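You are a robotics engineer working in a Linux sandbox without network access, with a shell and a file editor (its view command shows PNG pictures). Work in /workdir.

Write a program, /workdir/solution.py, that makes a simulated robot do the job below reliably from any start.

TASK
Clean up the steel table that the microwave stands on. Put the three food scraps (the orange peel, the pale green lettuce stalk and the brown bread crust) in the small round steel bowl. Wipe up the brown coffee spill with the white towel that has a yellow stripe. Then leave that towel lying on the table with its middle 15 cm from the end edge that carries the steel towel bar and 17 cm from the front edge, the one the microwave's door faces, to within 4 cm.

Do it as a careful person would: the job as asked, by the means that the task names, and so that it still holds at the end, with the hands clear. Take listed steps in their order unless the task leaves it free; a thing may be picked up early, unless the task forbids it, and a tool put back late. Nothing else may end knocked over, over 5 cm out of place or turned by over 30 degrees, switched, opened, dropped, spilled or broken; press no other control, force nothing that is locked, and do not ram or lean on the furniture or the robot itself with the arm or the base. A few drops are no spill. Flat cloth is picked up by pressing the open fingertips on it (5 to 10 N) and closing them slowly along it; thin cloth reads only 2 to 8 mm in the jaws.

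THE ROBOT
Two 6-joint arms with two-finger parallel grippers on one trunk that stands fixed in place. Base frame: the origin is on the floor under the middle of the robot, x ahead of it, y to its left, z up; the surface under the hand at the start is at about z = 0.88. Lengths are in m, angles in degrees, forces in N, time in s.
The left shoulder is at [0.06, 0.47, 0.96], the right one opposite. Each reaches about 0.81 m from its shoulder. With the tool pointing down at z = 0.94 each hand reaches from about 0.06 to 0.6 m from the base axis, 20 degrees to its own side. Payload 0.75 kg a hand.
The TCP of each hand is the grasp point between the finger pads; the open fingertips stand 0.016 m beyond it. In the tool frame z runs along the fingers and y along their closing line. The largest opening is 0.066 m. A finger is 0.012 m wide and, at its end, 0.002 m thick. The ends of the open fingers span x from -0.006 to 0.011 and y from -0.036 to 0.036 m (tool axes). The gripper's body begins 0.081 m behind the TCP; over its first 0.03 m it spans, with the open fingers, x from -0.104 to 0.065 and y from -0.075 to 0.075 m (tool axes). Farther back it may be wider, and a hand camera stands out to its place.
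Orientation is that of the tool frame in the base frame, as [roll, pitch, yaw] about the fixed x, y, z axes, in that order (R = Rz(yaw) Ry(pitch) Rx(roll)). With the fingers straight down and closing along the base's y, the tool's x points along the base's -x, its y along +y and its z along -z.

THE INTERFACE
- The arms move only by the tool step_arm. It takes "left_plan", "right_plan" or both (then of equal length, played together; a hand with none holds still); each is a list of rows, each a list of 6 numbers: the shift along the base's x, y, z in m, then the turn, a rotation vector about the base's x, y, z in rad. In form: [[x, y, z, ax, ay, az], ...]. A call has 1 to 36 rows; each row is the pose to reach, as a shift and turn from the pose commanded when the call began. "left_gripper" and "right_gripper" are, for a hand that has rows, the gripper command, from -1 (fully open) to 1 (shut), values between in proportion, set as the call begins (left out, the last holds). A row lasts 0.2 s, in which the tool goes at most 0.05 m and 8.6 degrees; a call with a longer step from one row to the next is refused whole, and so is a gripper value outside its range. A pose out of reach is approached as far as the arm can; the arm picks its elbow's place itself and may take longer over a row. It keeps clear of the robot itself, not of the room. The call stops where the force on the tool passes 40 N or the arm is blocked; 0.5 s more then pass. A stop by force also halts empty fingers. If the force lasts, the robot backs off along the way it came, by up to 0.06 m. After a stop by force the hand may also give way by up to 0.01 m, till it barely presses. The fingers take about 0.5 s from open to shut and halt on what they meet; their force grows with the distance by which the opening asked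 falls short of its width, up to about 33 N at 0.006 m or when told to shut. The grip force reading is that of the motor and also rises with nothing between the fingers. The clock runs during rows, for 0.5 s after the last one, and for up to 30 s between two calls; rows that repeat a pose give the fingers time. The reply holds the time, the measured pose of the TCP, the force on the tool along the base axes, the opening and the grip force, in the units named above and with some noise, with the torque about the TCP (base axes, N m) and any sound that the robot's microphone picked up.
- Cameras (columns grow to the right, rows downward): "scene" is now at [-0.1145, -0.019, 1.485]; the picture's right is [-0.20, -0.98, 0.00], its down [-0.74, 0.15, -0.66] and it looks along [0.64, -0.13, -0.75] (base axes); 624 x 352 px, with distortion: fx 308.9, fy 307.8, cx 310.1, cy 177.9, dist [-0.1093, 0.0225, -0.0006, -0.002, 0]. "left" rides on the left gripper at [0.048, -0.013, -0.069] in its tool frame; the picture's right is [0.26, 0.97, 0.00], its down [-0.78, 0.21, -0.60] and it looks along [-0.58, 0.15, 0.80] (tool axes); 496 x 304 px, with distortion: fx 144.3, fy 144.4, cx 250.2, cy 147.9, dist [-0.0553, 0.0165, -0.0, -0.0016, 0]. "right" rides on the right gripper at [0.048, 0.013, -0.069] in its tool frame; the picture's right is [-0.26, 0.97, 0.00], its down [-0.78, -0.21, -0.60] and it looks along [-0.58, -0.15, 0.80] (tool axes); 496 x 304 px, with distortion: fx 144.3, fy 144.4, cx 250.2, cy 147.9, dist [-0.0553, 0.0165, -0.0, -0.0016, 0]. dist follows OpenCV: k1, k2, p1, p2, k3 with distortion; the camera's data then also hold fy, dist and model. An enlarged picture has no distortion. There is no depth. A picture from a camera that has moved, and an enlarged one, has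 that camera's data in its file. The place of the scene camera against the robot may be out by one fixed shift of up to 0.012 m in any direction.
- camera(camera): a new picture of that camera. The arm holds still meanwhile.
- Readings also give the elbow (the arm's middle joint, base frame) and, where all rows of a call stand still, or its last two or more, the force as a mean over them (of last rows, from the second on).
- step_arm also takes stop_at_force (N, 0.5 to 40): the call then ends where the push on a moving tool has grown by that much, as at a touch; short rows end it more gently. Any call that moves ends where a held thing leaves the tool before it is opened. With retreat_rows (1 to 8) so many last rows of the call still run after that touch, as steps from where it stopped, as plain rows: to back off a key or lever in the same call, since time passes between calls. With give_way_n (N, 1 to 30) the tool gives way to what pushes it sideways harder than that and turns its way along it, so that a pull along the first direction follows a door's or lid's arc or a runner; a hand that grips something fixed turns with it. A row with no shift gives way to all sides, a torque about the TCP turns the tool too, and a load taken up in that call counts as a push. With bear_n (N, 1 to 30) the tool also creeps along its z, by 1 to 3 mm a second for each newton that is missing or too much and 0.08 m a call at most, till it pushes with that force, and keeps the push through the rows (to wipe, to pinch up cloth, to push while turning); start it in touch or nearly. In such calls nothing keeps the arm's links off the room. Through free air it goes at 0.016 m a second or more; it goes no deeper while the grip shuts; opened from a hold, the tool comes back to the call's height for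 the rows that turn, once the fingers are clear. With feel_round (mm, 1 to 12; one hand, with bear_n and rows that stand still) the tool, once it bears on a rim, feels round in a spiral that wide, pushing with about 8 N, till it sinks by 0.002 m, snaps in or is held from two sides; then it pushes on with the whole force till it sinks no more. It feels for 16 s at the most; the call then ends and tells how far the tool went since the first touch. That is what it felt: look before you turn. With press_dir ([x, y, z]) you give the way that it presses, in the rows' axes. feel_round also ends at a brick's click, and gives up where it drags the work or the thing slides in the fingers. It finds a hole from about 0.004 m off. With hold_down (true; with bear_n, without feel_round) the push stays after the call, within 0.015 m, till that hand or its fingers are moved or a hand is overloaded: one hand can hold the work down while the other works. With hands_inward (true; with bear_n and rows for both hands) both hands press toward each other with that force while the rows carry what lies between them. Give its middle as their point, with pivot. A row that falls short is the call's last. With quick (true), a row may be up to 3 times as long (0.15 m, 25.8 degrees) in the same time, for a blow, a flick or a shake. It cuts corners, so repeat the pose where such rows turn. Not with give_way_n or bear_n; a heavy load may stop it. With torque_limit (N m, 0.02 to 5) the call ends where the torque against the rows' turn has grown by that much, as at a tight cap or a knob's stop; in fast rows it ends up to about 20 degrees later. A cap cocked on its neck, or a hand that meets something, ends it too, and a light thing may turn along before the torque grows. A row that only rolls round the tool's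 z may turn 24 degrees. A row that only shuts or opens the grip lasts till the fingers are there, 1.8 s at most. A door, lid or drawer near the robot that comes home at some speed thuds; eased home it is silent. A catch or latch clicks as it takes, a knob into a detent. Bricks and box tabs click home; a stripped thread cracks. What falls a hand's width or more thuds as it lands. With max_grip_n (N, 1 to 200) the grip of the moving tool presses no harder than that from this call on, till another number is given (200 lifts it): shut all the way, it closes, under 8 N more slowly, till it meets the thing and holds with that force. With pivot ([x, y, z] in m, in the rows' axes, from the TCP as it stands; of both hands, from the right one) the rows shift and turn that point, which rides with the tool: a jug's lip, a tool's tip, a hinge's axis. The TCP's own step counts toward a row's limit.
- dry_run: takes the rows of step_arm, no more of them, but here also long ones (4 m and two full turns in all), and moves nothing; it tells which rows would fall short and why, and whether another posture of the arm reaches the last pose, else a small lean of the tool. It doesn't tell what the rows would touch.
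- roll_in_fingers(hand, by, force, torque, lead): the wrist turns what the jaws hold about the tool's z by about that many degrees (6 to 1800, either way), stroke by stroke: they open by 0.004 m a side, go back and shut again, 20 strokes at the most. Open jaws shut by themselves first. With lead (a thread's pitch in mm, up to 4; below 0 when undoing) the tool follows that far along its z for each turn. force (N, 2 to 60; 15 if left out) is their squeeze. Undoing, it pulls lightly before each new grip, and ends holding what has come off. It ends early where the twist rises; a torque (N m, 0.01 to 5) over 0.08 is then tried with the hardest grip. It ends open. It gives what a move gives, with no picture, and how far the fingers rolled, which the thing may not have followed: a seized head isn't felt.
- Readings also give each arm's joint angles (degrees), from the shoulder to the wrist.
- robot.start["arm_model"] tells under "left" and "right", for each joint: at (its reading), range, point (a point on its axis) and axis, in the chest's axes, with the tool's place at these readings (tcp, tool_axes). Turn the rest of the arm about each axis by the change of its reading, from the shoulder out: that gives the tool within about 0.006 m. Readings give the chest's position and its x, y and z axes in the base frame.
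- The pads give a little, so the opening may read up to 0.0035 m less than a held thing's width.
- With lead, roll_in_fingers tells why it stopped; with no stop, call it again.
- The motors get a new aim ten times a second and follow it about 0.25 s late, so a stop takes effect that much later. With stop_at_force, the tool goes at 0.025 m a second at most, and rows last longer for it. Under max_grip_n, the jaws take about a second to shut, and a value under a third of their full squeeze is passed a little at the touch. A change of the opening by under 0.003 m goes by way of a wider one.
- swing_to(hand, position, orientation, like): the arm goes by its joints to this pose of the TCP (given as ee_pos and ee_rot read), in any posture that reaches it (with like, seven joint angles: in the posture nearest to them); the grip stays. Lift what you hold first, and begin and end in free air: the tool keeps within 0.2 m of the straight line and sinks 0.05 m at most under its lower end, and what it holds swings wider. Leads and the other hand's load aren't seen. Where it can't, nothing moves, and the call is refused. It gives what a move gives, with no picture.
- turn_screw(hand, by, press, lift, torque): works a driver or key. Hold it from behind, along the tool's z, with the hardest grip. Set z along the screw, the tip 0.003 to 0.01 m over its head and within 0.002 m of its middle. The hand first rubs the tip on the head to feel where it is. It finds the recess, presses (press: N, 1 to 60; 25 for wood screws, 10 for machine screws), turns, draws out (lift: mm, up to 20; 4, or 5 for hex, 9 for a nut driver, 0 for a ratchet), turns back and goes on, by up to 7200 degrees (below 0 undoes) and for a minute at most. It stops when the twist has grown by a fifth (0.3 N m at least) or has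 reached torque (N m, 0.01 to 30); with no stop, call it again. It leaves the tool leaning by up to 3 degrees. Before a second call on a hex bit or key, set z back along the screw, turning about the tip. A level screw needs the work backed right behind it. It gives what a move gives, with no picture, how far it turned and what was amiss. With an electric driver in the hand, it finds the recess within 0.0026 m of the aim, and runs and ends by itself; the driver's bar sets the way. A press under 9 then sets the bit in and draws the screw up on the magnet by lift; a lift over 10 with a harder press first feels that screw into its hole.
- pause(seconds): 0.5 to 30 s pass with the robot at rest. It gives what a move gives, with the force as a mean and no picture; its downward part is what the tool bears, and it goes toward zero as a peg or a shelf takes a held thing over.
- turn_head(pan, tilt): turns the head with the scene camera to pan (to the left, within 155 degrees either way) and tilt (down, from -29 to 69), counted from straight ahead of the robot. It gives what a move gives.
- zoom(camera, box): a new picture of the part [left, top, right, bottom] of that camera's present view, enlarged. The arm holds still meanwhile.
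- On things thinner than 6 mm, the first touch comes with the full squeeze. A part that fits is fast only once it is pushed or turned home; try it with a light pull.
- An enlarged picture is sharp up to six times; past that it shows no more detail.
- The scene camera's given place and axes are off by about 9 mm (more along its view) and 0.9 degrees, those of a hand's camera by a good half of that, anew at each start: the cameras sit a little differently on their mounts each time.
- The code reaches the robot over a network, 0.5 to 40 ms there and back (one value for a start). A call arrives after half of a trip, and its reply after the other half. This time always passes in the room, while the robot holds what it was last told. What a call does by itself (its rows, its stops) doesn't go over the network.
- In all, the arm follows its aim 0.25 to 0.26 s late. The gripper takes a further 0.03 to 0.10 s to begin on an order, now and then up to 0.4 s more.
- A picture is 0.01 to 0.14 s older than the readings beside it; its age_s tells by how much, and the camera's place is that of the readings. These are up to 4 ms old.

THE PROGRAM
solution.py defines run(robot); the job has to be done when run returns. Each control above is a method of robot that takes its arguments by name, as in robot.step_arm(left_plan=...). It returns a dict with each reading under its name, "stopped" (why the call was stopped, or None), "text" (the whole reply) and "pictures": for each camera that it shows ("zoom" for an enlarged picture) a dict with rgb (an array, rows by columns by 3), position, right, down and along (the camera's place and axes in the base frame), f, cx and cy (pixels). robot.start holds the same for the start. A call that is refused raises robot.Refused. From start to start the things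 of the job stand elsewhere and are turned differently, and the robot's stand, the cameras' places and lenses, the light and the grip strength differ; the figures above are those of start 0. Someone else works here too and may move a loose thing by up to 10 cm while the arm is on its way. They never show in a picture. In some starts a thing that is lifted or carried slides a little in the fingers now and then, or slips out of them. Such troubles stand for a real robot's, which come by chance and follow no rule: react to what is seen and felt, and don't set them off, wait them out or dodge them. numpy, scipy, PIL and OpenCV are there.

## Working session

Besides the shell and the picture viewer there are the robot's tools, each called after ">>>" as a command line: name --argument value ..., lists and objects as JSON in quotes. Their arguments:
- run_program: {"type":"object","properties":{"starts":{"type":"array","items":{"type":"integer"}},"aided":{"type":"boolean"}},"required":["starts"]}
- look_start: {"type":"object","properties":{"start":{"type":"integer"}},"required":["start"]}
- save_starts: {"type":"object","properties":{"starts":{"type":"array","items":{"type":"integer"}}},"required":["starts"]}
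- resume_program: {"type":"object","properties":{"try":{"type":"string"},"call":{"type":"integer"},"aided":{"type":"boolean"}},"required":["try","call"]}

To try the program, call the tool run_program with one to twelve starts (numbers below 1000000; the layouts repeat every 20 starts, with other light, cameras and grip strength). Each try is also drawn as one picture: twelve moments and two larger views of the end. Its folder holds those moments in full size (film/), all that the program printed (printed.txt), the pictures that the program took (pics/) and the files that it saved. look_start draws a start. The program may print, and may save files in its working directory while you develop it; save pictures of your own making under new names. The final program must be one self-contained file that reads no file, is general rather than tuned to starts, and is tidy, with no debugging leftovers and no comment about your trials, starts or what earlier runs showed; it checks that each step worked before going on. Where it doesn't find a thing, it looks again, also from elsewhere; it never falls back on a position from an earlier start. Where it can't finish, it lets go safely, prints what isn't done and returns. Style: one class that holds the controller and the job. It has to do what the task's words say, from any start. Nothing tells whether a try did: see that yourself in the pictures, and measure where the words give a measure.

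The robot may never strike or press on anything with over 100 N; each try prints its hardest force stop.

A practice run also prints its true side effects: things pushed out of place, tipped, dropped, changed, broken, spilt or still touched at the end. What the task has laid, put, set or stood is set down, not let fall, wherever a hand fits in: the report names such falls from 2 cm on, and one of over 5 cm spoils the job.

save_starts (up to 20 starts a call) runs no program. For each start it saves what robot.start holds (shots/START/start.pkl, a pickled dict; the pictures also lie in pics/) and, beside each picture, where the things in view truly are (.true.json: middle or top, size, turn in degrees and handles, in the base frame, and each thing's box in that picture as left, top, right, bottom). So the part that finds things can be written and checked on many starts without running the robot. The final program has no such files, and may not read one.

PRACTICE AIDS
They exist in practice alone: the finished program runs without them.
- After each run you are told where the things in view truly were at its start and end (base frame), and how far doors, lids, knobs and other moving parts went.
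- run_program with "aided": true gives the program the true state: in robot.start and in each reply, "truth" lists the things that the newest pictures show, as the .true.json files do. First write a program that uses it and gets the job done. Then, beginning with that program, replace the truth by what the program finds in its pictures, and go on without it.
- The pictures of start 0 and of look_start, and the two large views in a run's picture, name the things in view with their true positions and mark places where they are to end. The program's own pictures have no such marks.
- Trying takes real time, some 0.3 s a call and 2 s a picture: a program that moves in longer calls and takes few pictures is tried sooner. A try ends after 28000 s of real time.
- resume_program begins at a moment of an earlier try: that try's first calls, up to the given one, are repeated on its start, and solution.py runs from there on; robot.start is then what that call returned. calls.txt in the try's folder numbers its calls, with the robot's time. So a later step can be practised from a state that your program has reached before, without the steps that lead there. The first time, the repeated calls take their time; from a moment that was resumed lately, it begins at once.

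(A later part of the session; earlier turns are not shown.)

View /tmp/v.png

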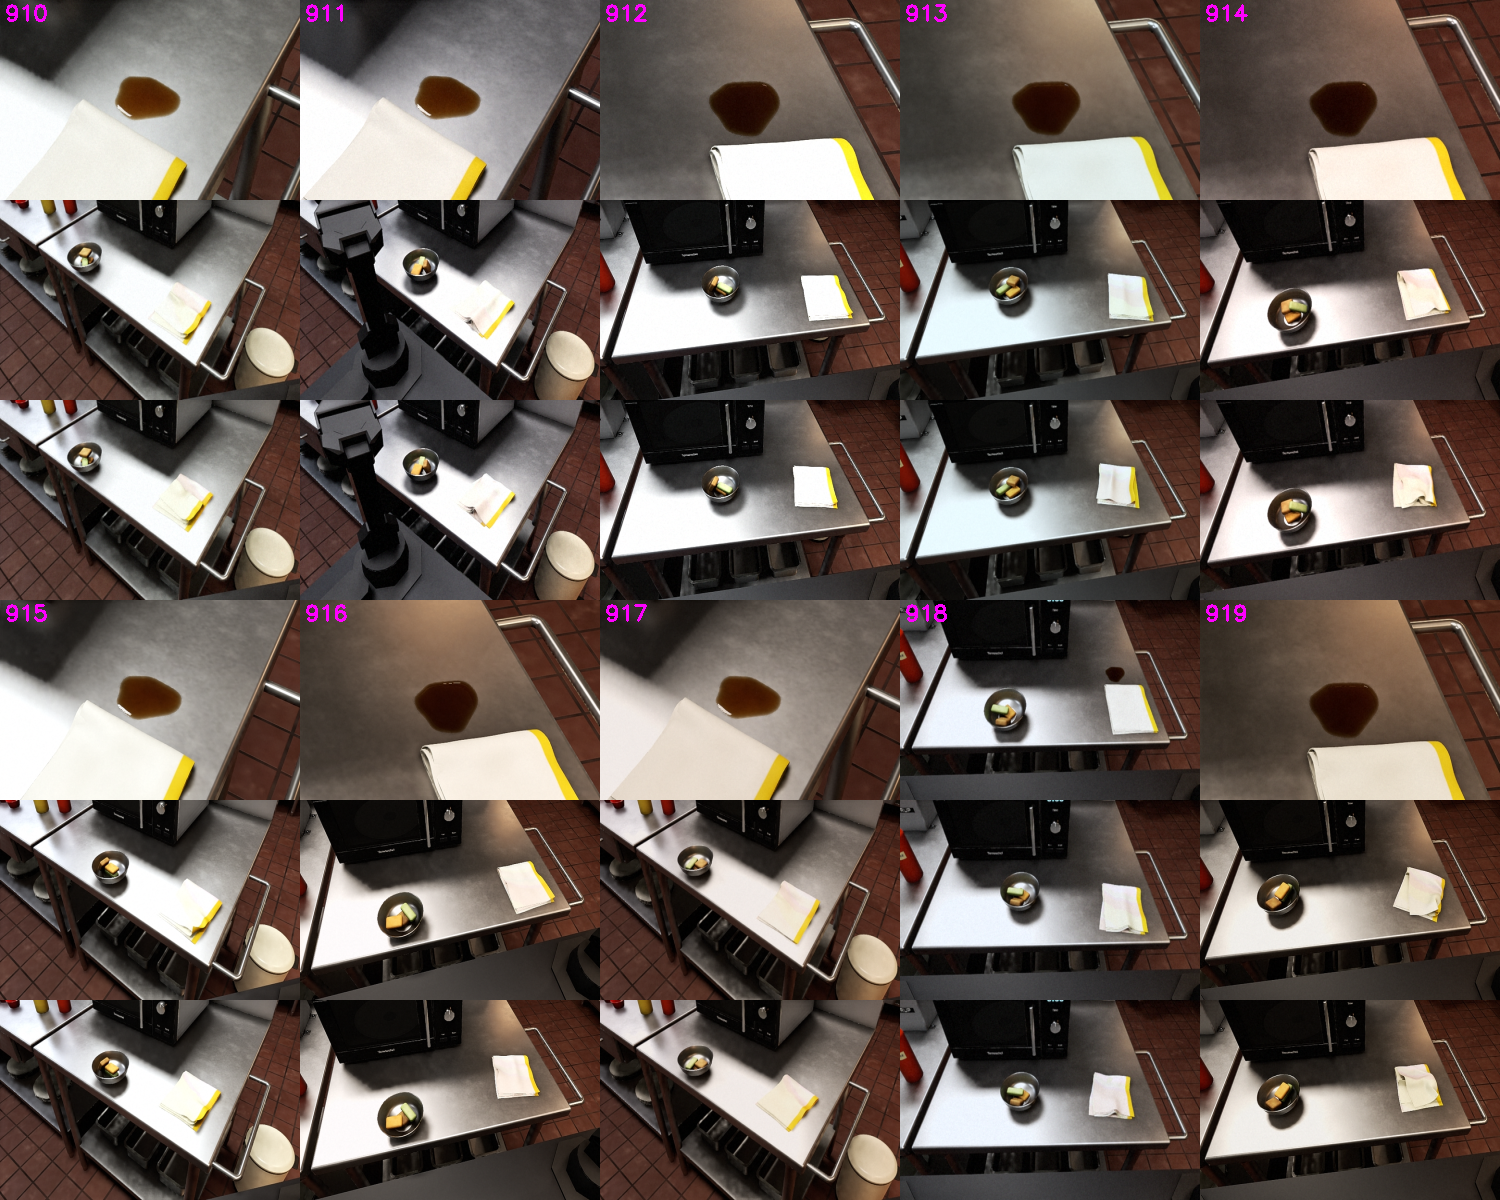

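```bash
cd /workdir && sed -n 140,264p runs/047_start909/calls.txt | awk '{printf "%s:%s:%s ", $1,$2,substr($4,1,4)}'; echo; echo; grep -n "passed its limit" runs/045_start809/log.txt | cut -c1-400 | head -5; n=$(grep -n "passed its limit" runs/045_start809/log.txt | head -1 | cut -d: -f1); sed -n "$((n-12)),$((n+6))p" runs/045_start809/log.txt | cut -c1-260; ls runs/047_start909/film; cat dev/build.sh
```

```text
140:228.1:step 141:229.6:step 142:231.2:step 143:232.7:step 144:234.1:step 145:235.2:step 146:236.4:step 147:237.6:step 148:238.7:step 149:241.2:step 150:243.3:step 151:244.4:step 152:246.2:step 153:247.7:step 154:248.9:step 155:252.7:step 156:254.0:step 157:256.8:step 158:258.3:step 159:259.9:step 160:261.4:step 161:261.5:zoom 162:261.5:came 163:263.4:step 164:263.4:zoom 165:263.4:came 166:269.6:step 167:269.6:zoom 168:269.6:zoom 169:269.7:zoom 170:271.1:step 171:276.7:step 172:276.8:came 173:277.1:zoom 174:278.9:step 175:280.5:step 176:282.1:step 177:283.6:step 178:284.8:step 179:285.9:step 180:288.4:step 181:289.8:step 182:291.9:step 183:293.0:step 184:294.4:step 185:295.5:step 186:300.1:step 187:304.8:step 188:309.6:step 189:314.3:step 190:319.1:step 191:323.8:step 192:328.6:step 193:333.3:step 194:337.1:step 195:339.4:step 196:341.2:step 197:342.4:step 198:343.9:step 199:345.5:step 200:345.5:zoom 201:345.6:came 202:347.4:step 203:347.5:zoom 204:347.5:came 205:353.4:step 206:353.5:zoom 207:353.5:zoom 208:353.6:zoom 209:353.9:zoom 210:354.0:zoom 211:354.1:zoom 212:354.1:zoom 213:355.4:step 214:360.7:step 215:360.7:came 216:360.9:zoom 217:362.5:step 218:364.1:step 219:365.6:step 220:367.2:step 221:368.7:step 222:370.3:step 223:371.8:step 224:373.0:step 225:374.1:step 226:375.3:step 227:376.4:step 228:379.0:step 229:381.1:step 230:382.4:step 231:384.0:step 232:385.1:step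 233:386.3:step 234:387.6:step 235:390.4:step 236:392.2:step 237:393.1:step 238:394.7:step 239:396.2:step 240:396.3:zoom 241:396.3:came 242:398.1:step 243:398.2:zoom 244:398.2:came 245:400.0:step 246:401.6:step 247:403.6:step 248:403.6:zoom 249:403.6:came 250:405.5:step 251:405.5:zoom 252:405.5:came 253:407.3:step 254:408.9:step 255:410.9:step 256:410.9:zoom 257:410.9:came 258:412.7:step 259:412.8:zoom 260:412.8:came 261:418.7:step 262:418.7:zoom 263:418.8:zoom 264:418.8:zoom 

434:  #194 t306.2 r n3 d[0. 0. 0.] {'bear_n': 8, 'right_gripper': 0.52} [0.3513, -0.3955, 0.903] [-179.6, 20.6, 179.7] F [3.3, 0.2, 4.0] w 0.0156 5.6 STOP stopped in row 1 (right hand): the force on the tool passed its limit at 40 
  #183 t289.8 r n5 d[-0. -1.  0.] {'bear_n': 3} [0.3475, -0.397, 0.9261] [-179.1, 18.9, 180.0] F [0.6, 0.6, 6.7] w 0.066 0.0  
  #184 t291.3 r n5 d[-0. -0.  0.] {'bear_n': 3} [0.3472, -0.3974, 0.9216] [-179.1, 18.9, -179.9] F [0.6, 1.3, 6.2] w 0.066 0.1  
  #185 t292.8 r n5 d[ 0. -0.  0.] {'bear_n': 3} [0.3474, -0.3975, 0.9171] [-179.1, 19.0, -180.0] F [0.3, 0.3, 7.2] w 0.066 0.0  
  #186 t294.2 r n4 d[0. 0. 0.] {'bear_n': 3} [0.3468, -0.3979, 0.9132] [-179.1, 18.9, 180.0] F [1.5, -0.1, 6.7] w 0.066 0.1  
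  #187 t295.3 r n3 d[0. 0. 0.] {'bear_n': 3} [0.3472, -0.3975, 0.9104] [-179.1, 19.0, -179.9] F [0.7, 0.2, 7.3] w 0.066 0.0  
  #188 t296.4 r n3 d[0. 0. 0.] {'bear_n': 3} [0.3474, -0.3975, 0.908] [-179.1, 18.9, -179.9] F [1.2, 0.4, 6.6] w 0.066 0.1  
  #189 t297.5 r n3 d[0. 0. 0.] {'bear_n': 3} [0.3477, -0.3974, 0.9062] [-179.1, 18.9, -179.9] F [0.4, 0.6, 7.8] w 0.066 0.1  
  #190 t298.6 r n3 d[0. 0. 0.] {'bear_n': 3} [0.3473, -0.3977, 0.9037] [-179.1, 19.0, -179.9] F [0.6, 0.5, 7.1] w 0.0659 0.0  
sink ['right', [0.3461, -0.3984, 0.9034, -1.9426, 16.0]] -> -0.0004 
  #191 t301.1 r n10 d[0. 0. 0.] {'bear_n': 8, 'right_gripper': -1.0} [0.3498, -0.3965, 0.9019] [-179.5, 19.8, 179.9] F [3.6, 2.2, 13.6] w 0.0659 0.1  
  #192 t303.1 r n3 d[0. 0. 0.] {'bear_n': 8, 'right_gripper': -0.52} [0.3505, -0.397, 0.902] [-179.4, 20.1, 179.7] F [1.8, -0.2, 13.1] w 0.052 0.0  
  #193 t305.4 r n3 d[0. 0. 0.] {'bear_n': 8, 'right_gripper': 0.0} [0.3509, -0.3967, 0.902] [-179.5, 20.3, 179.7] F [4.1, 1.1, 11.9] w 0.0361 0.0  
  #194 t306.2 r n3 d[0. 0. 0.] {'bear_n': 8, 'right_gripper': 0.52} [0.3513, -0.3955, 0.903] [-179.6, 20.6, 179.7] F [3.3, 0.2, 4.0] w 0.0156 5.6 STOP stopped in row 1 (right hand): the force on the tool passed its limit at 40 
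  #195 t312.2 r n3 d[0. 0. 0.] {'bear_n': 8, 'right_gripper': 1.0} [0.3556, -0.394, 0.9025] [179.7, 22.0, 179.5] F [-2.0, -0.3, 11.5] w 0.0088 11.8  
  #196 t313.3 r n3 d[0. 0. 0.] {'bear_n': 8, 'right_gripper': 1.0} [0.3556, -0.394, 0.9024] [179.7, 22.0, 179.5] F [-1.6, 1.1, 13.9] w 0.0088 11.6  
pinch_towel ['right'] -> None 
  #197 t317.0 r n16 d[214.  11.  -0.] {'bear_n': 5} [0.5658, -0.3821, 0.9026] [-178.4, 16.5, -177.5] F [-15.2, -1.5, 9.6] w 0.0078 30.5  
  #198 t321.7 r n21 d[ 4. 15.  0.] {'bear_n': 5} [0.5694, -0.3666, 0.9025] [-179.0, 16.2, -178.5] F [-15.4, -2.6, 9.7] w 0.0078 29.9  
  #199 t326.4 r n21 d[  0. -33.  -0.] {'bear_n': 5} [0.5699, -0.3998, 0.9023] [-178.8, 16.5, -177.8] F [-15.4, -0.8, 9.5] w 0.0078 30.0  
00_0s.png
01_19s.png
02_43s.png
03_68s.png
04_96s.png
05_122s.png
06_144s.png
07_192s.png
08_239s.png
09_300s.png
10_355s.png
11_419s.png
#!/bin/bash
cd /workdir; cat dev/p[0-9]_*.py > solution.py
if [ "$1" != final ]; then cat dev/debug_tail.py >> solution.py; [ -n "$1" ] && cat $1 >> solution.py; fi
python3 -m py_compile solution.py && wc -l solution.py
```

View /workdir/runs/047_start909/film.png

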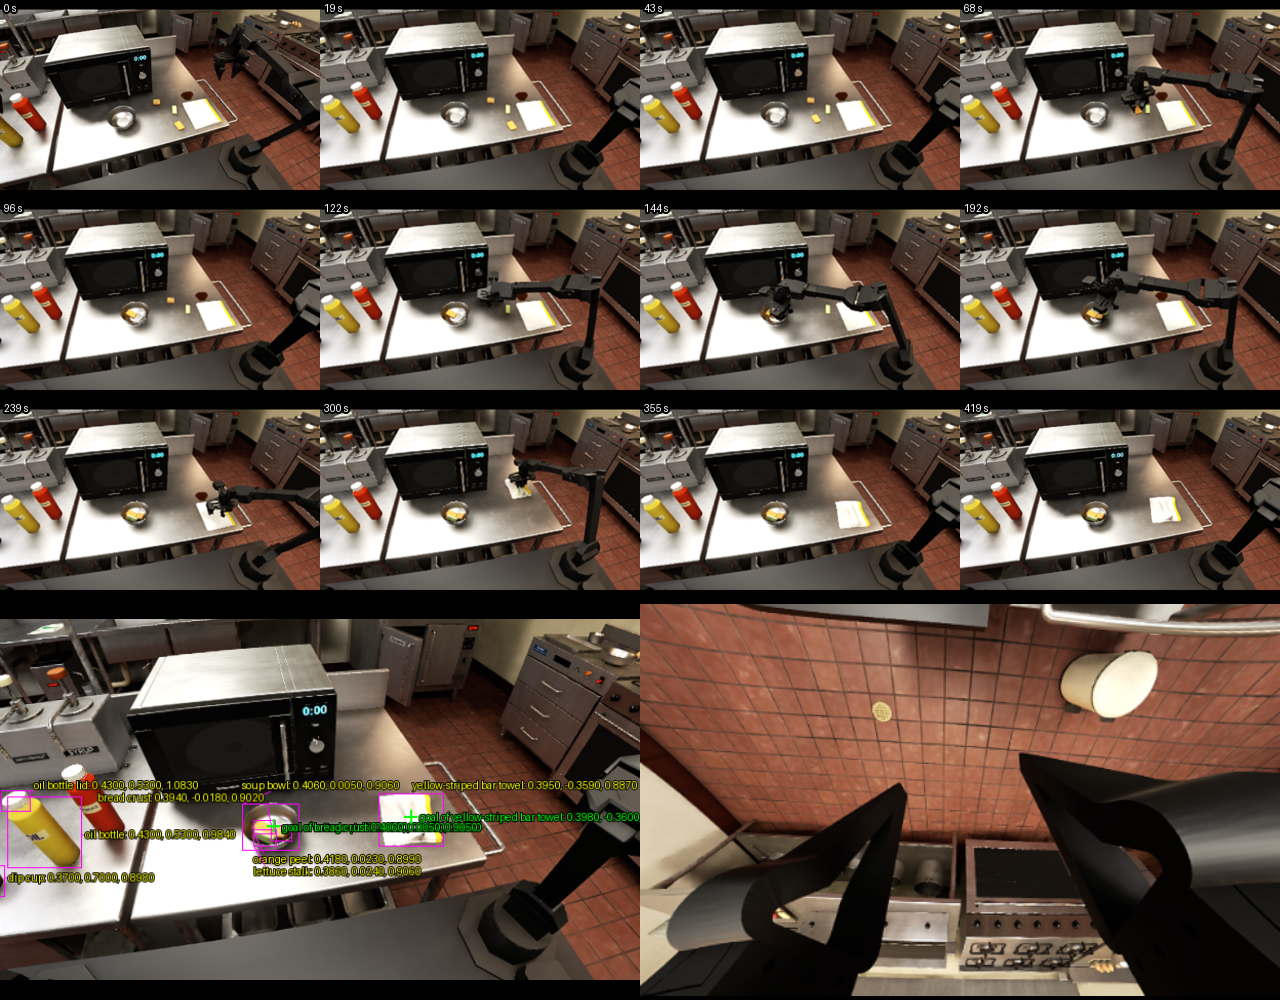

